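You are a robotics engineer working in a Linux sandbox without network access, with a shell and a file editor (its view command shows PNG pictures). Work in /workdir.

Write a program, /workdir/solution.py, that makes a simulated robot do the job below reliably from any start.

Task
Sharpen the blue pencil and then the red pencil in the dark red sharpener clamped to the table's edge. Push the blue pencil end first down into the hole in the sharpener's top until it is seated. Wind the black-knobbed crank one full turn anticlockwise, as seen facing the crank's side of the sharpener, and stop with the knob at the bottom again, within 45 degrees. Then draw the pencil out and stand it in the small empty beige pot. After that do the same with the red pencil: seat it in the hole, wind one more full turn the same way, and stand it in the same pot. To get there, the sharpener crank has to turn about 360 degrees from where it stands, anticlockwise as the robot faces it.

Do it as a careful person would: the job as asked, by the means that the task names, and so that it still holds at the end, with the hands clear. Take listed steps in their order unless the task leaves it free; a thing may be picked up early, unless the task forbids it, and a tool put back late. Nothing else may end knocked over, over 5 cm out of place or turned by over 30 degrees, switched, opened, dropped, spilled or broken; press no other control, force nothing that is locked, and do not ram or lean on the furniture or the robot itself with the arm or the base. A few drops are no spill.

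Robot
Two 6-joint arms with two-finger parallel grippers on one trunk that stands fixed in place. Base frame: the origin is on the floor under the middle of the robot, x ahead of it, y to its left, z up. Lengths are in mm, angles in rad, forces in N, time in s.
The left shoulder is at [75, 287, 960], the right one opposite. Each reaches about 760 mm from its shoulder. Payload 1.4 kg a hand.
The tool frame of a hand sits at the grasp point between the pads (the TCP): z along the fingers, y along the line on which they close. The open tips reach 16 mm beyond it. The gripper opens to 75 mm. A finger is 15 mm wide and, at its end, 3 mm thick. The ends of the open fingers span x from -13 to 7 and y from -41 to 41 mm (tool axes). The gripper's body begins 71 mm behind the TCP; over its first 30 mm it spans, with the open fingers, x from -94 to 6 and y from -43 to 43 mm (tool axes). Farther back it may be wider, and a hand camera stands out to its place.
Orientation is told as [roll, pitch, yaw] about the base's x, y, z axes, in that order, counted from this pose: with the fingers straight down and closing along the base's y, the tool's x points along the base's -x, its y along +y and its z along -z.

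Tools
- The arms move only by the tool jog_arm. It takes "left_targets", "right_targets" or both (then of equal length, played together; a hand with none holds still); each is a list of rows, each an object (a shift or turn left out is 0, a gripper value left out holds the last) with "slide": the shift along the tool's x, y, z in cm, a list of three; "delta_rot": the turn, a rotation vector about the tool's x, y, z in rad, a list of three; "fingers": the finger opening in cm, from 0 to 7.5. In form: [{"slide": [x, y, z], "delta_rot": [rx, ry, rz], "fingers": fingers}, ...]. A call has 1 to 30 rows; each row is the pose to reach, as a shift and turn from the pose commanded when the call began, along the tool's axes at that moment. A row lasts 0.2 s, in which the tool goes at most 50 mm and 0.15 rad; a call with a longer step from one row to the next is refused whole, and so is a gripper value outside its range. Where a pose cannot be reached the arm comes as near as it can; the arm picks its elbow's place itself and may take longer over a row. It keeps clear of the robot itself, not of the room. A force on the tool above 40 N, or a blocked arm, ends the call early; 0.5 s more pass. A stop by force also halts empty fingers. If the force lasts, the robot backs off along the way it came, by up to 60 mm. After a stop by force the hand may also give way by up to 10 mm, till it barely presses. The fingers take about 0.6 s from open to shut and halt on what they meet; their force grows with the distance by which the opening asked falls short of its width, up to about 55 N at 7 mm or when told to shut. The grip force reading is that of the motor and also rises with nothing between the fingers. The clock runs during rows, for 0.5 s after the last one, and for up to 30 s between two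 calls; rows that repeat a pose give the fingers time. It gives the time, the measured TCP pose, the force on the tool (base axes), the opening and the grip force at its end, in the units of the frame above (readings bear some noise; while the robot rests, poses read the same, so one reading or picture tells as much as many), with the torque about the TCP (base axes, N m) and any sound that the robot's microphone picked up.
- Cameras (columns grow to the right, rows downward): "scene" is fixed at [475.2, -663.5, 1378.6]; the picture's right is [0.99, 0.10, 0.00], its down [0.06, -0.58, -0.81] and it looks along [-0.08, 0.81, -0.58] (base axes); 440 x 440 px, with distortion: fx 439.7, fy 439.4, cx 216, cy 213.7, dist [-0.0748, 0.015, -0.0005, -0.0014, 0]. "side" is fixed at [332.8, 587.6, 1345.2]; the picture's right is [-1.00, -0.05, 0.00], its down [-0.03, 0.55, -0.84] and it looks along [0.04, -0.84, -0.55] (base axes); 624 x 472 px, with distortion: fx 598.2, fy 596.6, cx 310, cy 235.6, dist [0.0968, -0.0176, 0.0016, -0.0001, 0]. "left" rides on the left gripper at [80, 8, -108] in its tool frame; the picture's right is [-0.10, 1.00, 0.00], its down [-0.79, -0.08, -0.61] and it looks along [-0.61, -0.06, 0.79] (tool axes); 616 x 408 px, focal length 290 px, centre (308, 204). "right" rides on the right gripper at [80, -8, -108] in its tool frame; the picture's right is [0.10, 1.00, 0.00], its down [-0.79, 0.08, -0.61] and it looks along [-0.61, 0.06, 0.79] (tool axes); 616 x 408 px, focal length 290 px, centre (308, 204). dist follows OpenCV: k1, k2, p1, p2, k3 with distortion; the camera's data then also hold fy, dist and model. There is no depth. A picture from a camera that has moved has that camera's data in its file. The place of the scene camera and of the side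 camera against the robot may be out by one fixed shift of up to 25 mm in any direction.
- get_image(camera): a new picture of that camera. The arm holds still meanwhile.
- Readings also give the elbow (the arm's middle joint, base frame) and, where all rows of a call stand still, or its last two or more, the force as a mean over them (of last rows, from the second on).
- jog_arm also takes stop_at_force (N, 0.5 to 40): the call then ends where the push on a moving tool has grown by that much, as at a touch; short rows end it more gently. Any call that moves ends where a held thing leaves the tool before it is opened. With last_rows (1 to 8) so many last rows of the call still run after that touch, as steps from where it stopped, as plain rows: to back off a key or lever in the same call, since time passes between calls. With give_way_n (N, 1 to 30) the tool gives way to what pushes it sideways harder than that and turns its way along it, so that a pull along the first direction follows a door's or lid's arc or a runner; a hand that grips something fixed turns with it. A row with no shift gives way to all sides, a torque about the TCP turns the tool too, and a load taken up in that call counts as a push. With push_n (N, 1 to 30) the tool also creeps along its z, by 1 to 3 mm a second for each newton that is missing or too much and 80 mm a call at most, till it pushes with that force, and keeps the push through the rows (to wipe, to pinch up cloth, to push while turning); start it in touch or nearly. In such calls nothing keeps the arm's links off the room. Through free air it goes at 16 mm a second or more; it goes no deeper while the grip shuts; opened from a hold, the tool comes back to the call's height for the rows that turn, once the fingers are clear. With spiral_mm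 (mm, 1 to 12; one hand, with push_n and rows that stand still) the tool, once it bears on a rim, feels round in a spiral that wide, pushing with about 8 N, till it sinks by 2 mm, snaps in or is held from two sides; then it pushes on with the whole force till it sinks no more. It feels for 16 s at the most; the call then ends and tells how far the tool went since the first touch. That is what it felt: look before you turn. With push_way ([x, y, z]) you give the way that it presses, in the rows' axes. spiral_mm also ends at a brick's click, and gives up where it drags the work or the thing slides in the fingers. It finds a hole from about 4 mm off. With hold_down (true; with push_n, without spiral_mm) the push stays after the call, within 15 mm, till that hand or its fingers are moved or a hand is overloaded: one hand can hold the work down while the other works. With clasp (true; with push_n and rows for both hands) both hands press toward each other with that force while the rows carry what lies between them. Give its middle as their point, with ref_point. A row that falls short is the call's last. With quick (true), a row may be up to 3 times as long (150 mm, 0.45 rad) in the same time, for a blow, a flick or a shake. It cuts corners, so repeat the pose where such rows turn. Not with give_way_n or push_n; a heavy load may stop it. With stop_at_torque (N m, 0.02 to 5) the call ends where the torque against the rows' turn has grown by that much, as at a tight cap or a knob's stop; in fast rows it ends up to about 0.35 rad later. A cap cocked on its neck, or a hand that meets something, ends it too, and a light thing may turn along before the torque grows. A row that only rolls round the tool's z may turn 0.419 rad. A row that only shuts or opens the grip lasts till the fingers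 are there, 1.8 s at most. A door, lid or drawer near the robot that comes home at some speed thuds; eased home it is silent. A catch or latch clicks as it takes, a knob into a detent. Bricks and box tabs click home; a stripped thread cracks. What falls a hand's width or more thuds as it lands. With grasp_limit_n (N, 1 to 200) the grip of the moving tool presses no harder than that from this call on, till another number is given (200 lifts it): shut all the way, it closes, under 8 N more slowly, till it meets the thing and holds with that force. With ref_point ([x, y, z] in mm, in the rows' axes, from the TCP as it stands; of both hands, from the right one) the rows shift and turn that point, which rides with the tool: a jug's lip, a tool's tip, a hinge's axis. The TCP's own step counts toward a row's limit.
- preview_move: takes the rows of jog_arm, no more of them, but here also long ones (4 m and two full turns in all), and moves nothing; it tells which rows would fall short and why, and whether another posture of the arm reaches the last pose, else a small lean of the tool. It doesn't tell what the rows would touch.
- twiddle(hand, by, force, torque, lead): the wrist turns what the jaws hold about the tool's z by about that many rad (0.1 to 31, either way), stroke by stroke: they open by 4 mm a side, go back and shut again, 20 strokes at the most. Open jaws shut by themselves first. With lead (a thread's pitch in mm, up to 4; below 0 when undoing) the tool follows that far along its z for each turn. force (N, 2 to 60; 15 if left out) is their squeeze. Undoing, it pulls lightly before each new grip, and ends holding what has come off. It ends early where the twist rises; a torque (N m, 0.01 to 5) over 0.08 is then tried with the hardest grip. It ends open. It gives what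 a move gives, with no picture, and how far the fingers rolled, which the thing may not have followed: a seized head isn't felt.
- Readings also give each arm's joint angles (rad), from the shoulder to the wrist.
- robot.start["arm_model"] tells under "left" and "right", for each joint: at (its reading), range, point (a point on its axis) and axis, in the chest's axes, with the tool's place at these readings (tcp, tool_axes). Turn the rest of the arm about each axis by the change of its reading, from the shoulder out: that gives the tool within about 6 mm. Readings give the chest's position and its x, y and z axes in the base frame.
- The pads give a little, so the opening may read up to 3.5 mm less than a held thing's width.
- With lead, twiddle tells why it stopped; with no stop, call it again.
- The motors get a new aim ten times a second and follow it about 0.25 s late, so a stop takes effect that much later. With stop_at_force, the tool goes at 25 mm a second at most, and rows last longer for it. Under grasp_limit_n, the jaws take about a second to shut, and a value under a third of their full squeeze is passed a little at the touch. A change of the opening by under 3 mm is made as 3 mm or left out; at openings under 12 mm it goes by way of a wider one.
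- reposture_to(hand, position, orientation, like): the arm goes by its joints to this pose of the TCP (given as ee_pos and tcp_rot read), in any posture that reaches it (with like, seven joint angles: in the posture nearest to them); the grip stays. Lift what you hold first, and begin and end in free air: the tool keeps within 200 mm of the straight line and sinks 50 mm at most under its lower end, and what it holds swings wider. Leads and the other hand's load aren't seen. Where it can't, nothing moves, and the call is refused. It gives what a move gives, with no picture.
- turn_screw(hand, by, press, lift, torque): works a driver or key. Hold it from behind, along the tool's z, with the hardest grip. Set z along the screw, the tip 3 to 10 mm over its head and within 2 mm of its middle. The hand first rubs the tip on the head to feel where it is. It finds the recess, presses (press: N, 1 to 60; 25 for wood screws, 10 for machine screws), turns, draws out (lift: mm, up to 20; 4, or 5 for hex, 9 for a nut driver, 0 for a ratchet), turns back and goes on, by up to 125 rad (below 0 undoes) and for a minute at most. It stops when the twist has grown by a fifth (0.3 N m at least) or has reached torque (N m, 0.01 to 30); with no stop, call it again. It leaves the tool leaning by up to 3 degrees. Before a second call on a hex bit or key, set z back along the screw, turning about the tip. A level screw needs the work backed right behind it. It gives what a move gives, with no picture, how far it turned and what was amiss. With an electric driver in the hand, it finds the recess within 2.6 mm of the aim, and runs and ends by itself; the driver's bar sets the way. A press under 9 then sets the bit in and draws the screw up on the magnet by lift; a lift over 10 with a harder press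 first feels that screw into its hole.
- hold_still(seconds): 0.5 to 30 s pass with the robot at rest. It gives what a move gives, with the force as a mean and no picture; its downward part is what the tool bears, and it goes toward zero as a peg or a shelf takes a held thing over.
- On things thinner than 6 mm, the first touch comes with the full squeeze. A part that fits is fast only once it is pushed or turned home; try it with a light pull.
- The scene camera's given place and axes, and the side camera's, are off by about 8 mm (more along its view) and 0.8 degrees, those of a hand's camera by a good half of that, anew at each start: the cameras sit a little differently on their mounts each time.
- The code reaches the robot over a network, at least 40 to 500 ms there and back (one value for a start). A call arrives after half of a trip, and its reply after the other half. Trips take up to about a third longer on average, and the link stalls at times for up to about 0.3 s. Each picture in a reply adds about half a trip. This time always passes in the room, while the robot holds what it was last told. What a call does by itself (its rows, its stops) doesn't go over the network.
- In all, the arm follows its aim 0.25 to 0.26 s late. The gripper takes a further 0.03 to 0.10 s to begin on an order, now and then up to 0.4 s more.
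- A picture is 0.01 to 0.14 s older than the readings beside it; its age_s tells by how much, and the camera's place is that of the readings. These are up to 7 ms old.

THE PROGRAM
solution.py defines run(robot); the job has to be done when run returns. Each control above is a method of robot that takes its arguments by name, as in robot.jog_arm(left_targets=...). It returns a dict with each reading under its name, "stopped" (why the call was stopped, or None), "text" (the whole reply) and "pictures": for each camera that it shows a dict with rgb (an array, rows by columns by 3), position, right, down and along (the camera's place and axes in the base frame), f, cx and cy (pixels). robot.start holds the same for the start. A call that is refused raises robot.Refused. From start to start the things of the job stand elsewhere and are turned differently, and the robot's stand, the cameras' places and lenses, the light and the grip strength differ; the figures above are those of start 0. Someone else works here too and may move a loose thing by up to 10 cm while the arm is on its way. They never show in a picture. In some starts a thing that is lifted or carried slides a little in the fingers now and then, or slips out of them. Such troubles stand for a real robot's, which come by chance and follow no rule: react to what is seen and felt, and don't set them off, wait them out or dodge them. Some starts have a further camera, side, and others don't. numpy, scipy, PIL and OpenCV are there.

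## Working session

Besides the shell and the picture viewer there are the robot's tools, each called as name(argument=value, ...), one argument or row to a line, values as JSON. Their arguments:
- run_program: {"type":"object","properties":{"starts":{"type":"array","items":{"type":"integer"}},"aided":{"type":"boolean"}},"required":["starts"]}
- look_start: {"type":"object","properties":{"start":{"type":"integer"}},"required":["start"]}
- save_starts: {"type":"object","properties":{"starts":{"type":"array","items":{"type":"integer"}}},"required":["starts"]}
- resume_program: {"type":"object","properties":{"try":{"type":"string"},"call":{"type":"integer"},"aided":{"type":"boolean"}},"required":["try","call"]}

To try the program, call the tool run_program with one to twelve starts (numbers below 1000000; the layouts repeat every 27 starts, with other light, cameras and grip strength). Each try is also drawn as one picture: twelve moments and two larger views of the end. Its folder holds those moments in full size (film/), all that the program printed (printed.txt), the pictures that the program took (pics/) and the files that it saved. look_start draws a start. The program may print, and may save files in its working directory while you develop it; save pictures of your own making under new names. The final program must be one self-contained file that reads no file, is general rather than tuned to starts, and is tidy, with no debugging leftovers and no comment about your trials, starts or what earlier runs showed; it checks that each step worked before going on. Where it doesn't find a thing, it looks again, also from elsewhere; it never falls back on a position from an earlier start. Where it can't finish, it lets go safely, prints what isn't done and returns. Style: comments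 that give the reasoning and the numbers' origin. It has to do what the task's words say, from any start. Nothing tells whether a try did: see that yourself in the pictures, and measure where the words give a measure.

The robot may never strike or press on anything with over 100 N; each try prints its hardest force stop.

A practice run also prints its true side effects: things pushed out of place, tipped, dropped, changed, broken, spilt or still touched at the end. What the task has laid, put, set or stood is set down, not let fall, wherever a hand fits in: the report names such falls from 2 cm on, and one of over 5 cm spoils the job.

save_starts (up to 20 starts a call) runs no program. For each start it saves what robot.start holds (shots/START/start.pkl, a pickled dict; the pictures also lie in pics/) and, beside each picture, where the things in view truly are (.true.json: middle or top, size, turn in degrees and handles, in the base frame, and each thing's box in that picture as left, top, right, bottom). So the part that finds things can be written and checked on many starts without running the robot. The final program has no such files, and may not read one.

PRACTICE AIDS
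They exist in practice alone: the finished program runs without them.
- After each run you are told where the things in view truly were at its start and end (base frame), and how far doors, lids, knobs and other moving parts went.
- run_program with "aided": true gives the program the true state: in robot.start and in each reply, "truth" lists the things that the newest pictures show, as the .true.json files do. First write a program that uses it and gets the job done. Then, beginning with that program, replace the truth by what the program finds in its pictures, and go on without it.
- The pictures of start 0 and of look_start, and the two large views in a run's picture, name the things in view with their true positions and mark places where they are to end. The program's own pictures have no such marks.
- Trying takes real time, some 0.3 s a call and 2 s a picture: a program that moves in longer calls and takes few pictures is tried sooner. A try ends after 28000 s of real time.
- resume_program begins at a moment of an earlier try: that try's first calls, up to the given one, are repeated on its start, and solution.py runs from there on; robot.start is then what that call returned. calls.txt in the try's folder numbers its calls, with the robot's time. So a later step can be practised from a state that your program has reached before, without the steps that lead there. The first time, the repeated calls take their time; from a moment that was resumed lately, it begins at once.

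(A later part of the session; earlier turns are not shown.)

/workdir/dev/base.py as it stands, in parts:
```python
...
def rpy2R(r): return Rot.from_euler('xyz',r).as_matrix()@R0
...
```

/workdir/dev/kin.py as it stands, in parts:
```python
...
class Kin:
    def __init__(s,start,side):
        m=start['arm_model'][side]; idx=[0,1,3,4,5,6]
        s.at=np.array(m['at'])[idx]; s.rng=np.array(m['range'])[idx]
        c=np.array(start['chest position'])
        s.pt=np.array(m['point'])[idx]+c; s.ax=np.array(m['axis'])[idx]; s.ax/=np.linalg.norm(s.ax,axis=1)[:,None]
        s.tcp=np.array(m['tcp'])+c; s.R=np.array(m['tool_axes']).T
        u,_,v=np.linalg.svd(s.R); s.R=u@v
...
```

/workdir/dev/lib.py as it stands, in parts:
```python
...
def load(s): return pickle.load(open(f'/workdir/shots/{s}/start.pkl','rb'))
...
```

View /workdir/dev/v.png

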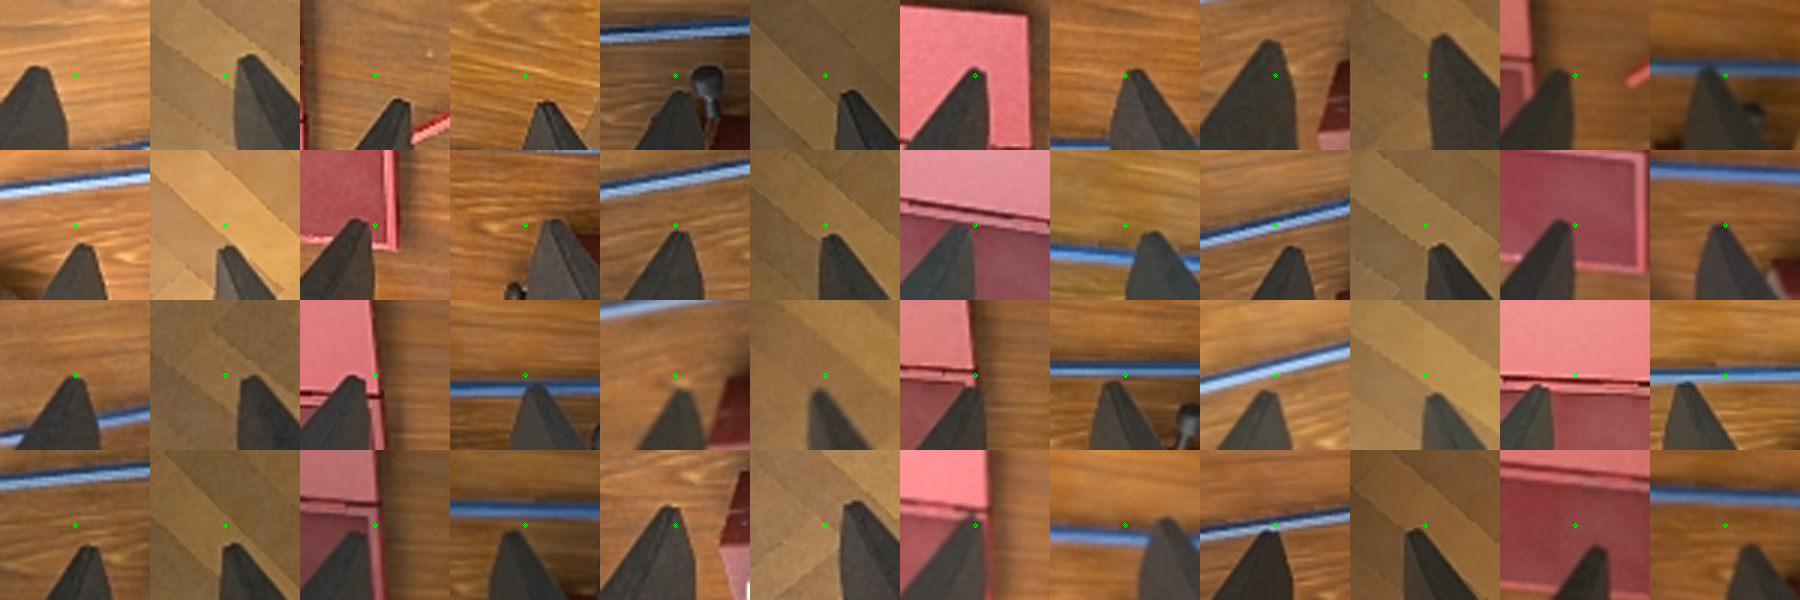

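```bash
cd /workdir/dev; cat > fr2.py <<'E'
from lib import *; from kin import *
np.set_printoptions(precision=2,suppress=True,linewidth=170)
for s in(0,1,2):
    log=pickle.load(open(f'/workdir/runs/004_start{s}/log.pkl','rb'));st=log[0][2]
    for h in('left','right'):
        K=Kin(st,h);E=[];T=[];X=[];JJ=[]
        for n,kw,r in log[1:33]:
            qm=np.array(r[h+'_joint angles'])[[0,1,3,4,5,6]]
            qm,_=K.ik(np.array(r[h+'_ee_pos']),rpy2R(r[h+'_tcp_rot']),qm)
            qc,e=K.ik(*r['C'][h],qm)
            p,R,P,A=K.fk(qm,True);J=np.r_[np.cross(A,p-P).T/1000,A.T]
            T.append(J.T@np.r_[r[h+'_wrist_force'],r[h+'_wrist_torque']]);E.append((qm-qc)*1e3);JJ.append(J)
        E=np.array(E);T=np.array(T)
        f=[np.polyfit(T[:,j],E[:,j],1) for j in range(6)]
        res=np.array([E[:,j]-np.polyval(f[j],T[:,j]) for j in range(6)]).T
        print(s,h,'mrad/Nm',np.array(f)[:,0],'off',np.array(f)[:,1],'sd',res.std(0),'xyz sd',np.array([J[:3]@e for J,e in zip(JJ,res)]).std(0),np.array([J[:3]@e for J,e in zip(JJ,E)]).std(0))
E
python3 fr2.py
```

```text
0 left mrad/Nm [ 5.38  2.68  4.82 -3.49  7.27 80.76] off [ 1.1  -0.35  1.18  0.01  1.99  0.41] sd [3.51 9.66 5.45 7.14 5.01 5.29] xyz sd [1.08 1.28 3.28] [1.28 1.51 3.39]
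0 right mrad/Nm [ 10.35   2.69   3.71  -3.07 -13.19  63.08] off [ 1.12 -0.51 -2.24  4.81  1.42  0.09] sd [ 3.31 10.29  5.88  7.69  5.92  4.26] xyz sd [1.66 1.29 3.28] [1.9  1.59 3.23]
1 left mrad/Nm [  7.66   3.49   4.04  -3.74 -13.82  28.94] off [-0.47  0.75  0.39 -0.24  1.69 -0.02] sd [3.   8.01 5.49 7.06 3.94 4.25] xyz sd [1.07 1.18 2.89] [1.33 1.46 3.28]
1 right mrad/Nm [  6.97   1.45   5.03  -3.93 -17.37  42.14] off [-0.62  0.63  1.1   1.49  0.27  0.21] sd [2.99 9.73 5.16 6.18 5.8  3.25] xyz sd [1.27 1.28 3.31] [1.56 1.22 2.93]
2 left mrad/Nm [ 8.61  2.12  3.69 -2.53  1.61 34.78] off [-1.08  1.15  1.82 -2.46  2.02 -0.39] sd [3.36 8.46 6.27 8.77 5.25 4.41] xyz sd [1.15 1.19 3.32] [1.36 1.76 3.38]
2 right mrad/Nm [  6.26   2.58   6.    -7.14 -16.4   45.15] off [-0.22  1.08 -0.19 -0.12  0.78 -0.72] sd [ 3.33 10.42  6.42  7.9   5.97  4.26] xyz sd [1.67 1.32 3.27] [1.83 1.32 3.01]
```

```bash
cd /workdir/dev; mkdir -p src; cat > src/a_geo.py <<'E'
import itertools

import cv2
import numpy as np
from scipy import ndimage
from scipy.optimize import least_squares
from scipy.spatial import cKDTree
from scipy.spatial.transform import Rotation

UP = np.array([0.0, 0.0, 1.0])
SIDES = ("left", "right")


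class Trouble(Exception):
    """A step that could not be done; the text says which."""


# ---------------------------------------------------------------- geometry
# A pose is a 4 x 4 matrix in the base frame; lengths are in mm.

def unit(v):
    return v / np.linalg.norm(v, axis=-1, keepdims=True)


def make_pose(axes, place):
    pose = np.eye(4)
    pose[:3, :3], pose[:3, 3] = axes, place
    return pose


def small_pose(shift, turn=(0, 0, 0)):
    return make_pose(Rotation.from_rotvec(turn).as_matrix(), shift)


def shifted(pose, shift):
    return small_pose(shift) @ pose


def carry(pose, points):
    """Points given in a pose's own frame, as seen from outside it."""
    return np.asarray(points, float) @ np.swapaxes(pose[..., :3, :3], -1, -2) + (
        pose[..., None, :3, 3] if np.ndim(points) > 1 else pose[..., :3, 3])


def gap(a, b):
    """Shift and turn from pose a to pose b, along a's axes."""
    step = np.linalg.inv(a) @ b
    return step[:3, 3], Rotation.from_matrix(step[:3, :3]).as_rotvec()


def between(a, b, mm, rad):
    """Poses on the straight way from a to b, in steps no longer than given."""
    shift, turn = gap(a, b)
    count = int(max(np.linalg.norm(shift) / mm, np.linalg.norm(turn) / rad)) + 1
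    return [a @ small_pose(shift * k / count, turn * k / count) for k in range(1, count + 1)]


def level(heading):
    """The level direction that many degrees to the left of straight ahead."""
    return np.array([np.cos(np.radians(heading)), np.sin(np.radians(heading)), 0.0])


def heading_of(direction):
    return np.degrees(np.arctan2(direction[1], direction[0]))


def hand_pose(place, heading, pitch):
    """Fingers raised by pitch degrees from straight down toward heading, jaws closing level."""
    c, s = np.cos(np.radians(pitch)), np.sin(np.radians(pitch))
    x, z = -c * level(heading) - s * UP, s * level(heading) - c * UP
    return make_pose(np.column_stack([x, np.cross(z, x), z]), place)


def meeting_point(origins, directions):
    """The point nearest to several rays, and its distance from each."""
    across = np.eye(3) - np.einsum("ni,nj->nij", unit(directions), unit(directions))
    point = np.linalg.lstsq(across.sum(0), np.einsum("nij,nj->i", across, origins), rcond=None)[0]
    return point, np.linalg.norm(np.einsum("nij,nj->ni", across, point - origins), axis=1)


def tamed(errors):
    """Errors in units of their spread, bent so that large ones pull only linearly."""
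    return (errors / (1 + (errors / 2) ** 2) ** 0.25).ravel()


class Chain:
    """Kinematics of one arm. Joint angles may come with leading axes, to treat many at once."""

    JOINTS = [0, 1, 3, 4, 5, 6]     # the third of the seven readings has no joint behind it

    def __init__(self, start, side):
        model = start["arm_model"][side]
        chest = make_pose(np.array(start["chest axes"]).T, start["chest position"])
        self.rest_q = np.array(model["at"])[self.JOINTS]
        self.low, self.high = np.array(model["range"])[self.JOINTS].T
        self.points = carry(chest, np.array(model["point"])[self.JOINTS])
        self.axes = unit(np.array(model["axis"])[self.JOINTS] @ chest[:3, :3].T)
        tool = Rotation.from_matrix(chest[:3, :3] @ np.array(model["tool_axes"]).T)
        self.rest = make_pose(tool.as_matrix(), carry(chest, model["tcp"]))
        self.twists = np.zeros((6, 4, 4))
        self.twists[:, :3, :3] = np.cross(np.eye(3), self.axes[:, None])
        self.twists[:, :3, 3] = np.cross(self.points, self.axes)

    def place(self, q):
        """The tool's pose, a point on each joint's axis, and those axes."""
        angle = (q - self.rest_q)[..., None, None]
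        links = (np.eye(4) + np.sin(angle) * self.twists
                 + (1 - np.cos(angle)) * (self.twists @ self.twists))
        for i in range(1, 6):
            links[..., i, :, :] = links[..., i - 1, :, :] @ links[..., i, :, :]
        turns = links[..., :3, :3]
        points = (turns @ self.points[..., None])[..., 0] + links[..., :3, 3]
        return links[..., 5, :, :] @ self.rest, points, (turns @ self.axes[..., None])[..., 0]

    def tool(self, q):
        return self.place(q)[0]

    def solve(self, goal, q):
        """Joint angles for the goal poses, found from q by damped Newton steps, and the miss."""
        q = np.broadcast_to(q, goal.shape[:-2] + (6,)).copy()
        for _ in range(40):
            tool, points, axes = self.place(q)
            turn = goal[..., :3, :3] @ np.swapaxes(tool[..., :3, :3], -1, -2)
            turn = Rotation.from_matrix(turn.reshape(-1, 3, 3)).as_rotvec()
            # 200 mm, about the hand's length, weigh as much as one radian.
            error = np.concatenate([(goal - tool)[..., :3, 3] / 200,
                                    turn.reshape(q.shape[:-1] + (3,))], -1)
            miss = 200 * np.linalg.norm(error, axis=-1)
            if miss.max() < 0.02:
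                break
            lever = np.cross(axes, tool[..., None, :3, 3] - points) / 200
            rates = np.concatenate([lever, axes], -1)
            step = np.linalg.solve(rates @ np.swapaxes(rates, -1, -2) + 0.004 * np.eye(6),
                                   rates @ error[..., None])[..., 0]
            q += step * 0.4 / np.maximum(0.4, np.abs(step).max(-1, keepdims=True))
        return q, miss

    def slack(self, q):
        """Angle left to the nearest joint limit. The elbow is straight at 0.15 and all but
        useless near there, so its limit is taken as 0.45."""
        low = np.maximum(self.low, [-9, -9, 0.45, -9, -9, -9])
        return np.minimum(q - low, self.high - q).min(-1)


E
cat > src/b_view.py <<'E'
# ---------------------------------------------------------------- pictures

# The part of the table that the arms can work on, sampled at 1 mm for views from above.
GRID_X, GRID_Y = np.meshgrid(np.arange(200.0, 950), np.arange(-550.0, 400), indexing="ij")


def blur(image, sigma):
    return cv2.GaussianBlur(np.asarray(image, np.float32), (0, 0), sigma)


class View:
    """One picture, with the pose of its camera (axes: right, down, along)."""

    def __init__(self, name, data):
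        self.name = name
        self.rgb = np.asarray(data["rgb"], np.float32)
        self.focal = np.array([data["f"], data.get("fy", data["f"])], float)
        self.centre = np.array([data["cx"], data["cy"]]) - 0.5     # pixel middles count from 0
        self.dist = np.array(data.get("dist", np.zeros(5)), float)
        axes = Rotation.from_matrix(np.column_stack([data["right"], data["down"], data["along"]]))
        self.pose = self.given = make_pose(axes.as_matrix(), data["position"])
        self.q = None       # for a hand's camera: the joint readings at that moment

    @property
    def eye(self):
        return self.pose[:3, 3]

    def pixels(self, points):
        """Where points appear; those behind the camera or far off its axis land far outside."""
        local = (np.asarray(points, float) - self.eye) @ self.pose[:3, :3]
        depth = np.maximum(local[..., 2], 1.0)
        x, y = local[..., 0] / depth, local[..., 1] / depth
        r2 = x * x + y * y
        k1, k2, p1, p2, k3 = self.dist
        gain = 1 + r2 * (k1 + r2 * (k2 + r2 * k3))
        bent = np.stack([x * gain + 2 * p1 * x * y + p2 * (r2 + 2 * x * x),
                         y * gain + 2 * p2 * x * y + p1 * (r2 + 2 * y * y)], -1)
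        bent[(local[..., 2] < 1) | (r2 > 2)] = -9
        return bent * self.focal + self.centre

    def rays(self, pixels):
        """Directions in the base frame of the rays through pixels."""
        flat = ((np.asarray(pixels, float) - self.centre) / self.focal).reshape(-1, 1, 2)
        flat = cv2.undistortPoints(flat, np.eye(3), self.dist).reshape(np.shape(pixels))
        return np.insert(flat, 2, 1.0, axis=-1) @ self.pose[:3, :3].T

    def sample(self, image, points):
        """An image of this view read at a 2-D array of points; 0 outside the picture."""
        return cv2.remap(np.asarray(image, np.float32), self.pixels(points).astype(np.float32),
                         None, cv2.INTER_LINEAR)

    def from_above(self, image, height):
        return self.sample(image, np.dstack([GRID_X, GRID_Y, np.full_like(GRID_X, height)]))

    def wood(self):
        """Pixels that are a full orange brown: green lies about midway between blue and red,
        and that holds under gloss and shade, which only add white or scale all three."""
        r, g, b = blur(self.rgb, 1.0).transpose(2, 0, 1)
        return (g - b > 0.25 * (r - b)) & (g - b < 0.8 * (r - b)) & (r - b > 0.3 * r) & (r > 30)


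def on_plane(eye, rays, height):
    return eye + rays * ((height - eye[..., 2]) / rays[..., 2])[..., None]


def flat_view(pose, points):
    """Points as a camera of focal length 1 at that pose (or one pose a point) sees them."""
    local = np.einsum("...i,...ij->...j", points - pose[..., :3, 3], pose[..., :3, :3])
    return local[..., :2] / local[..., 2:]


class Grain:
    """Marks in the wood grain of a view. The picture is first redrawn from above, so that a
    mark looks alike from every camera, and freed of shading."""

    def __init__(self, view, height):
        self.view = view
        clean = cv2.erode(view.wood().astype(np.uint8), np.ones((5, 5)), borderValue=0)
        light = np.log(blur(view.rgb[..., :2].mean(2), 0.5) + 8)
        light, seen = view.from_above(np.dstack([light, clean]), height).transpose(2, 0, 1)
        # Grain is lost where a pixel covers more than 4.5 mm of table.
        rise = view.eye[2] - height
        range2 = (GRID_X - view.eye[0]) ** 2 + (GRID_Y - view.eye[1]) ** 2 + rise ** 2
        seen = ((seen > 0.9) & (range2 < 4.5 * rise * view.focal[0])).astype(np.float32)
        detail = blur((light - blur(light * seen, 6) / (blur(seen, 6) + 1e-4)) * seen, 0.7)
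        spread = np.sqrt(blur(detail ** 2 * seen, 15) / (blur(seen, 15) + 1e-4)) + 0.004
        image = np.clip(128 + 45 * seen * detail / spread, 0, 255).astype(np.uint8)
        sift = cv2.SIFT_create(contrastThreshold=0.02, edgeThreshold=20)
        found = sift.detect(image, cv2.erode(seen, np.ones((7, 7))).astype(np.uint8))
        found = list({mark.pt: mark for mark in found}.values())
        for mark in found:
            mark.angle = 0      # views from above agree in direction to a few degrees
        found, self.looks = sift.compute(image, found)
        spots = np.array([mark.pt[::-1] for mark in found]).reshape(-1, 2)
        spots = np.insert(spots + [GRID_X[0, 0], GRID_Y[0, 0]], 2, height, axis=1)
        self.flat = flat_view(view.pose, spots)

    def spots(self, height):
        """Where the marks lie on the table, going by the view's present pose."""
        rays = np.insert(self.flat, 2, 1.0, axis=1) @ self.view.pose[:3, :3].T
        return on_plane(self.view.eye, rays, height)


def match_marks(spots_a, looks_a, spots_b, looks_b, within):
    """Index pairs of marks that look alike, lie that near and agree on one mapping."""
    nothing = np.zeros((0, 2), int)
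    if min(len(spots_a), len(spots_b)) < 20:
        return nothing
    near = ((spots_a[:, None, 0] - spots_b[:, 0]) ** 2
            + (spots_a[:, None, 1] - spots_b[:, 1]) ** 2 < within ** 2)
    best = cv2.BFMatcher().knnMatch(looks_a, looks_b, k=2, mask=near.astype(np.uint8))
    pairs = np.array([(m[0].queryIdx, m[0].trainIdx) for m in best
                      if len(m) == 2 and m[0].distance < 0.8 * m[1].distance]).reshape(-1, 2)
    if len(pairs) < 20:
        return nothing
    _, good = cv2.findHomography(spots_a[pairs[:, 0], :2], spots_b[pairs[:, 1], :2],
                                 cv2.USAC_ACCURATE, 2.0)
    return pairs[good.ravel() > 0] if good is not None and good.sum() >= 20 else nothing


E
cat > t2.py <<'E'
import time,pickle
exec(open('src/a_geo.py').read()+open('src/b_view.py').read())
from lib import load
for s in list(range(0,40,2)):
    d=load(s);t=time.time()
    V=[View(k,c) for k,c in d['pictures'].items()];G=[Grain(v,750) for v in V];t1=time.time()
    print(s,[len(g.flat) for g in G],[len(match_marks(a.spots(750),a.looks,b.spots(750),b.looks,90)) for a,b in itertools.combinations(G,2)],'%.1f %.1f'%(t1-t,time.time()-t1))
E
python3 t2.py
```

```text
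0 [3369, 6861, 4555, 3709] [107, 92, 184, 89, 187, 146] 2.5 1.5
2 [4451, 4860, 4349, 4575] [155, 133, 140, 156, 191, 91] 2.1 1.1
4 [5567, 4645, 4827, 5797] [102, 75, 97, 194, 136, 117] 2.1 1.8
6 [2063, 4539, 5188, 3271] [217, 65, 118, 176, 213, 116] 2.0 1.1
8 [3791, 4028, 3036, 7146] [339, 219, 485, 268, 268, 175] 1.8 1.2
10 [6227, 3893, 4893, 6266] [245, 137, 180, 163, 143, 137] 1.9 2.0
12 [2928, 4577, 2695, 5719] [182, 117, 328, 255, 389, 191] 1.9 1.0
14 [3893, 7067, 5112, 4107] [32, 48, 64, 142, 166, 200] 1.8 1.8
16 [6665, 4675, 3760, 5103] [170, 142, 214, 297, 274, 239] 1.8 1.4
18 [2345, 3830, 3057, 4803] [144, 138, 121, 274, 253, 150] 1.8 0.9
20 [4301, 5965, 3211, 5924] [131, 143, 339, 233, 269, 286] 2.0 1.4
22 [3872, 6642, 4035, 5512] [36, 41, 61, 365, 201, 197] 1.5 1.4
24 [4916, 5370, 5420, 4987] [119, 86, 170, 109, 133, 94] 1.7 1.5
26 [6090, 4865, 4627, 5186] [96, 63, 99, 224, 210, 163] 1.6 1.8
28 [2724, 6917, 3187, 5437] [43, 108, 72, 139, 131, 128] 1.9 1.5
30 [5288, 5775, 4781, 5741] [78, 79, 56, 106, 79, 39] 2.4 2.0
32 [5167, 4859, 4416, 2179] [164, 83, 152, 147, 326, 185] 1.9 1.2
34 [3751, 4292, 3661, 7789] [203, 134, 159, 331, 221, 144] 2.0 1.7
36 [3149, 6221, 3721, 3912] [101, 93, 146, 176, 132, 170] 2.0 1.2
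38 [2928, 5862, 4184, 6171] [147, 165, 120, 242, 223, 144] 1.6 1.5
```

```bash
cd /workdir/dev; cat > src/c_arm.py <<'E'
# ---------------------------------------------------------------- the arms

# What sets the true hand apart from its readings, as the spread to expect of each part:
# the joints' zeros (rad, largest in the wrist), their give under the arm's weight (rad per
# 300 mm of lever), the camera's seat on the hand (mm, rad) and the arm's against the table (mm).
ZEROS, GIVE, SEAT_SHIFT, SEAT_TURN, FOOT = (slice(0, 6), slice(6, 9), slice(9, 12),
                                            slice(12, 15), slice(15, 18))
ERROR_SPREAD = np.array([0.012, 0.012, 0.015, 0.03, 0.03, 0.06] + [0.01] * 3
                        + [7.0] * 3 + [0.008] * 3 + [1.5] * 3)
PLAY_SPREAD = 0.0025        # rad: slack in a joint, different after each move

# Corners of the open fingertips that stand out in the hand's own picture (tool axes).
FINGERTIPS = np.array([[6.0, -38.5, 16.0], [6.0, 38.5, 16.0]])
OPEN = 75.0


class Arm:
    """One arm, moved in true poses: its readings are corrected by what the cameras taught."""

    def __init__(self, link, side):
        self.link, self.side = link, side
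        self.chain = Chain(link.reply, side)
        self.aim = self.read()      # the commanded pose, from which jog_arm counts its rows
        self.seat = np.linalg.inv(self.aim) @ View(side, link.reply["pictures"][side]).pose
        self.errors = np.zeros(len(ERROR_SPREAD))
        self.firmness = np.diag(1 / ERROR_SPREAD)   # square root of the errors' inverse covariance
        self.play = np.zeros(6)

    def reading(self, name):
        return np.array(self.link.reply[f"{self.side}_{name}"], float)

    def read(self):
        axes = Rotation.from_euler("xyz", self.reading("tcp_rot")).as_matrix()
        return make_pose(axes @ np.diag([-1.0, 1.0, -1.0]), self.reading("ee_pos"))

    @property
    def q(self):
        return self.chain.solve(self.read(), self.reading("joint angles")[Chain.JOINTS])[0]

    @property
    def width(self):
        return float(self.reading("grip_width"))

    def bend(self, q, errors):
        """True joint angles less their readings. The weight is taken to act at the wrist."""
        tool, points, axes = self.chain.place(q)
        weight_at = carry(tool, [-44, 0, -130])[..., None, :]
        levers = np.sum(np.cross(weight_at - points, -UP) * axes, -1) / 300
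        return errors[ZEROS] + levers * np.concatenate([[0], errors[GIVE], [0, 0]])

    def true_tool(self, q, errors, play):
        return shifted(self.chain.tool(q + self.bend(q, errors) + play), errors[FOOT])

    def true_seat(self, errors):
        return self.seat @ small_pose(errors[SEAT_SHIFT], errors[SEAT_TURN])

    def true_camera(self, q, errors, play):
        return self.true_tool(q, errors, play) @ self.true_seat(errors)

    @property
    def pose(self):
        return self.true_tool(self.q, self.errors, self.play)

    def learn(self, misfit):
        """Fold a measurement into the errors. misfit(errors, play) gives its residuals."""
        n = len(self.errors)

        def residuals(x):
            change = x[:n] * ERROR_SPREAD
            return np.concatenate([self.firmness @ change, x[n:],
                                   misfit(self.errors + change, x[n:] * PLAY_SPREAD)])

        fit = least_squares(residuals, np.zeros(n + 6), max_nfev=25)
        cover = np.linalg.inv(fit.jac.T @ fit.jac)[:n, :n]
        self.firmness = np.linalg.cholesky(np.linalg.inv(cover)).T / ERROR_SPREAD
        self.errors, self.play = self.errors + fit.x[:n] * ERROR_SPREAD, fit.x[n:] * PLAY_SPREAD

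    def seat_camera(self, views):
        """Find the camera's seat from the open fingertips. They are grey and stay put from
        picture to picture, while some colour or light passes behind them."""
        glow = np.max([blur(2 * np.ptp(v.rgb, axis=2) + v.rgb.max(2), 0.6) for v in views], 0)
        focal, centre = views[0].focal, views[0].centre
        tips = []
        for u, v in np.int32(flat_view(self.seat, FINGERTIPS) * focal + centre):
            patch = cv2.resize(glow[v - 25:v + 35, u - 25:u + 25], None, fx=4, fy=4)
            dark, light = np.percentile(patch, 5), np.median(patch)
            parts, _ = ndimage.label(patch < (dark + light) / 2)
            foot = parts[-1][parts[-1] > 0]     # the finger comes in from the patch's lower edge
            if not len(foot):
                return
            rows, columns = np.nonzero(parts == np.bincount(foot).argmax())
            tip = np.array([columns[rows < rows.min() + 10].mean(), rows.min()])
            tips.append((tip - 1.5) / 4 + [u - 25, v - 25])
        self.tips = tips
        self.learn(lambda errors, play: tamed(
            (flat_view(self.true_seat(errors), FINGERTIPS) * focal + centre - tips) / 0.7))

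    def commands(self, poses):
        """The poses that the readings must show for the hand truly to be at these."""
        q, _ = self.chain.solve(shifted(np.array(poses), -self.errors[FOOT]), self.q)
        return self.chain.tool(q - self.bend(q, self.errors) - self.play)

    def rows(self, commands, fingers):
        rows = []
        for command in commands:
            shift, turn = gap(self.aim, command)
            rows.append({"slide": list(shift / 10), "delta_rot": list(turn)})
            if fingers is not None:
                rows[-1]["fingers"] = fingers / 10
        return rows

    def jog(self, commands, fingers=None, **options):
        """Run through commanded poses. Tells why it was stopped, or None."""
        for first in range(0, len(commands), 30):
            part = commands[first:first + 30]
            reply = self.link.call("jog_arm", **{f"{self.side}_targets": self.rows(part, fingers)},
                                   **options)
            self.aim = self.read() if reply["stopped"] else part[-1]
            if reply["stopped"]:
                return reply["stopped"]
        return None

    def move(self, *poses, mm=30, rad=0.11, fingers=None, **options):
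        """Go in straight legs through true poses, at most that far in a row of 0.2 s."""
        commands = [self.aim]
        for command in self.commands(poses):
            commands += between(commands[-1], command, mm, rad)
        return self.jog(commands[1:], fingers, **options)

    def nudge(self, goal, mm=5, **options):
        """Add to the command just what the hand lacks of the goal. Friction and sag, which
        hold the hand off its command by much the same over a short way, then drop out."""
        command = self.aim @ np.linalg.inv(self.read()) @ self.commands([goal])[0]
        return self.jog(between(self.aim, command, mm, 0.05), **options)

    def settle(self, goal, within, tries=4):
        for _ in range(tries):
            shift, turn = gap(self.pose, goal)
            if np.linalg.norm(shift) + 80 * np.linalg.norm(turn) < within:
                return
            self.nudge(goal)

    def grip(self, width, **options):
        self.jog([self.aim], width, **options)


class Link:
    """The robot, with its newest readings."""

    def __init__(self, robot):
        self.robot, self.reply = robot, robot.start

    def call(self, control, **arguments):
        self.reply = getattr(self.robot, control)(**arguments)
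        return self.reply


E
cat > src/d_table.py <<'E'
# ---------------------------------------------------------------- cameras against the table

class Table:
    """Ties all cameras and both arms to the table top. The given camera poses are centimetres
    and degrees out, far too much for an 11 mm hole; the wood grain, which every camera sees,
    gives each picture's pose to about half a millimetre."""

    def __init__(self, views, arms):
        self.arms, self.views = arms, views
        self.height = 750.0     # a first guess, the usual for a table; the fit moves it freely
        grains = [Grain(view, self.height) for view in views]
        pairs = {}
        for a, b in itertools.combinations(range(len(views)), 2):
            found = match_marks(grains[a].spots(self.height), grains[a].looks,
                                grains[b].spots(self.height), grains[b].looks, 90)
            if len(found):
                pairs[a, b] = found
        if len(pairs) < len(views):
            raise Trouble("the pictures could not be matched on the table top")
        self.adjust(grains, pairs)
        self.fixed = {view.name: view.pose for view in views if view.q is None}
        self.marks = [(grain.spots(self.height), grain.looks) for grain in grains
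                      if grain.view.q is not None]
        for i, grain in enumerate(grains):
            if grain.view.q is not None:
                self.teach(grain.view, grain.flat[::20], grain.spots(self.height)[::20])

    def adjust(self, grains, pairs):
        """Fit the table's height, the arms' errors and every camera pose to the matched marks."""
        first, second, flat_a, flat_b = [], [], [], []
        for (a, b), found in pairs.items():
            found = found[::len(found) // 80 + 1]
            first += [a] * len(found)
            second += [b] * len(found)
            flat_a.append(grains[a].flat[found[:, 0]])
            flat_b.append(grains[b].flat[found[:, 1]])
        flat_a, flat_b = np.concatenate(flat_a), np.concatenate(flat_b)
        n = len(ERROR_SPREAD)

        def unpack(x):
            changes = dict(zip(SIDES, x[1:1 + 2 * n].reshape(2, n) * ERROR_SPREAD))
            poses = []
            for view, own in zip(self.views, x[1 + 2 * n:].reshape(-1, 6)):
                if view.q is None:      # a fixed camera is out by some 20 mm and 0.8 degrees
                    poses.append(view.given @ small_pose(own[:3] * 20, own[3:] * 0.014))
                else:
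                    arm = self.arms[view.name]
                    poses.append(arm.true_camera(view.q, arm.errors + changes[view.name],
                                                 own * PLAY_SPREAD))
            return self.height + 10 * x[0], changes, np.array(poses)

        def handed_over(flat, poses, height):
            rays = np.einsum("nij,nj->ni", poses[second, :3, :3], np.insert(flat, 2, 1.0, axis=1))
            return flat_view(poses[first], on_plane(poses[second, :3, 3], rays, height))

        # A mark is good to half a pixel in either picture; both errors are counted in the first.
        poses = np.array([view.pose for view in self.views])
        noise = 0.5 / np.array([view.focal[0] for view in self.views])
        spread = np.stack([handed_over(flat_b + noise[second, None] * step, poses, self.height)
                           - handed_over(flat_b, poses, self.height) for step in np.eye(2)], -1)
        cover = spread @ spread.transpose(0, 2, 1) + noise[first, None, None] ** 2 * np.eye(2)
        weights = np.linalg.inv(np.linalg.cholesky(cover))

        def residuals(x, shape):
            height, changes, poses = unpack(x)
            off = np.einsum("nij,nj->ni", weights, handed_over(flat_b, poses, height) - flat_a)
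            return np.concatenate([shape(off), x[1 + 2 * n:]]
                                  + [self.arms[s].firmness @ changes[s] for s in SIDES])

        x = np.zeros(1 + 2 * n + 6 * len(self.views))
        for shape in (lambda off: off.ravel() / 10, tamed):     # roughly first, then in earnest
            fit = least_squares(residuals, x, args=(shape,), max_nfev=10, ftol=1e-4)
            x = fit.x
        self.misfit = np.median(np.abs(fit.fun[:2 * len(first)]))
        self.height, _, poses = unpack(x)
        for view, pose in zip(self.views, poses):
            view.pose = pose

    def teach(self, view, flat, spots):
        """Correct a hand's view, and its arm, by marks of known place. The marks share the
        errors of their map, so all together count as no more than 40."""
        arm = self.arms[view.name]
        share = min(1.0, np.sqrt(40 / len(flat)))
        arm.learn(lambda errors, play: share * tamed(
            (flat_view(arm.true_camera(view.q, errors, play), spots) - flat) * view.focal / 0.6))
        view.pose = arm.true_camera(view.q, arm.errors, arm.play)

    def locate(self, view):
        """Give a new view its true pose: by the grain where it shows, else by the arm alone."""
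        if view.q is None:
            view.pose = self.fixed[view.name]
            return
        arm = self.arms[view.name]
        view.pose = arm.true_camera(view.q, arm.errors, np.zeros(6))
        grain = Grain(view, self.height)
        here = grain.spots(self.height)
        flat, spots = [], []
        for known, looks in self.marks:
            found = match_marks(here, grain.looks, known, looks, 20)
            flat += list(grain.flat[found[:, 0]])
            spots += list(known[found[:, 1]])
        view.count = len(flat)
        if flat:
            self.teach(view, np.array(flat), np.array(spots))


E
cat > src/x_survey.py <<'E'
SURVEY = [{"left": ([370, 130, 1000], -25, 20), "right": ([370, -130, 1000], 25, 20)},
          {"left": ([480, 200, 1000], -75, 25), "right": ([490, -150, 1020], -10, 28)}]
class Job:
    def __init__(self, robot):
        self.robot=robot
        self.link = Link(robot)
        self.arms = {side: Arm(self.link, side) for side in SIDES}
        self.table=None
    def view(self,name,data):
        view=View(name,data)
        if name in SIDES: view.q=self.arms[name].q
        if self.table: self.table.locate(view)
        return view
    def look(self,name):
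        return self.view(name,self.robot.get_image(camera=name)["pictures"][name])
    def survey(self):
        views=[self.view(n,d) for n,d in self.robot.start["pictures"].items()]
        for stop in SURVEY:
            for s in SIDES: self.arms[s].move(hand_pose(*stop[s]))
            views+=[self.look(s) for s in SIDES]
        for s in SIDES: self.arms[s].seat_camera([v for v in views if v.name==s])
        self.table=Table(views,self.arms)
E
cat > src/z_rec.py <<'E'


# ---- development recorder (not part of the final program)
import pickle, time, traceback
np.set_printoptions(precision=1, suppress=True, linewidth=170)
class Recorder:
    def __init__(self, robot):
        self._r = robot; self.start = robot.start; self.Refused = robot.Refused
        self.log = [("start", {}, robot.start)]; self.truth = robot.start.get("truth")
    def __getattr__(self, name):
        f = getattr(self._r, name)
        def g(**kw):
            res = f(**kw); self.log.append((name, kw, res))
            if res.get("truth"): self.truth = res["truth"]
            return res
        return g
_run = run
def run(robot):
    rec = Recorder(robot)
    try: _run(rec)
    finally: pickle.dump(rec.log, open("log.pkl", "wb"))
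E
cat > t3.py <<'E'
import time,pickle
exec(''.join(open(f'src/{n}.py').read() for n in('a_geo','b_view','c_arm','d_table')))
from lib import load
np.set_printoptions(precision=2,suppress=True,linewidth=170)
class R: pass
out={'left':[],'right':[]}
for s in range(40):
    r=R();r.start=load(s);l=Link(r)
    for h in SIDES:
        a=Arm(l,h);v=View(h,r.start['pictures'][h]);a.seat_camera([v])
        out[h].append(np.r_[a.errors[SEAT_SHIFT],(a.true_seat(a.errors)[:3,3]-a.seat[:3,3]),a.seat[:3,3]])
for h in out:
    o=np.array(out[h]);print(h,np.median(o,0),o.mean(0),o.std(0),np.abs(o).max(0))
E
python3 t3.py
```

```text
left [  -0.52   -0.8     1.42    0.01   -0.46    2.14   80.      7.75 -107.91] [  -1.3    -0.59    0.14    0.51   -1.26    0.47   79.86    7.72 -107.91] [ 2.95  2.88 10.99  6.29  2.74  9.52  0.76  0.7   0.14] [  7.25   6.37  33.57  17.49   7.33  28.93  81.19   8.82 108.13]
right [   0.64   -0.68    3.32   -1.85    0.66    2.94   80.     -7.75 -107.91] [   0.4    -0.37    3.37   -1.72    0.57    2.89   79.95   -7.83 -107.89] [2.96 2.28 5.74 3.88 2.92 4.82 0.69 0.79 0.37] [  6.9    7.9   15.19  12.49   6.6   13.16  81.81   9.29 108.42]
```

```bash
cd /workdir/dev; sed -i 's/FINGERTIPS = np.array(\[\[6.0, -38.5, 16.0\], \[6.0, 38.5, 16.0\]\])/FINGERTIPS = np.array([[6.0, -39.0, 16.0], [6.0, 39.0, 16.0]])/' src/c_arm.py
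cat > src/e3.py <<'E'
def run(robot):
    j=Job(robot); t=time.process_time(); j.survey(); print('survey cpu',time.process_time()-t,'height',j.table.height,'misfit',j.table.misfit)
    T={}
    for x in robot.start['truth']:
        n=x['name']
        if n=='new colour pencil': n='blue' if abs(x['yaw']+146)<2 else 'red'
        T[n]=np.array(x.get('centre',x.get('top')))
    H=T['sharpener hole'];L,R=j.arms['left'],j.arms['right']
    def shot(a):
        p0=a.true_tool(a.q,a.errors,np.zeros(6));t=time.process_time();v=j.look(a.side);s,w=gap(p0,a.pose)
        print(a.side,'n',v.count,'surprise',s,np.degrees(w),'cpu %.1f'%(time.process_time()-t))
    def go(a,*P,**k):
        r=a.move(*P,**k);s,w=gap(P[-1],a.pose);print('  move',r,s,np.degrees(w))
    go(R,hand_pose([330,-250,1000],0,10))
    go(L,hand_pose(H+[-65,75,110],-50,30));shot(L)
    go(L,hand_pose(H+[-130,0,120],0,30),hand_pose(H+[-105,0,15],0,35),fingers=35);shot(L)
    go(L,hand_pose(H+[-130,0,120],0,30),hand_pose(T['blue']+[0,0,130],-90,10),hand_pose(T['blue']+[0,0,50],-90,5));shot(L)
    go(L,hand_pose(T['blue']+[0,0,200],-60,20),hand_pose([330,250,1000],0,10))
    go(R,hand_pose(T['red']+[0,0,150],-40,5),hand_pose(T['red']+[0,0,50],-40,0),fingers=35);shot(R)
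    go(R,hand_pose(T['red']+[0,0,200],-10,10),hand_pose(H+[-70,-70,110],45,30),fingers=75);shot(R)
    P=T['brush pot'];hd=heading_of(P-[75,-287,0])
    go(R,hand_pose(P*[1,1,0]+[0,0,1010]-level(hd)*130,hd,35));shot(R)
    for a in(L,R): print(a.side,np.degrees(a.errors[:9]),a.errors[9:12],np.degrees(a.errors[12:15]),a.errors[15:])
E
cat > mk.sh <<'E'
#!/bin/bash
cd /workdir/dev/src; cat a_geo.py b_view.py c_arm.py d_table.py "$@" z_rec.py > /workdir/solution.py; python3 -m py_compile /workdir/solution.py
E
chmod +x mk.sh; ./mk.sh x_survey.py e3.py
```

```text
(no output)
```

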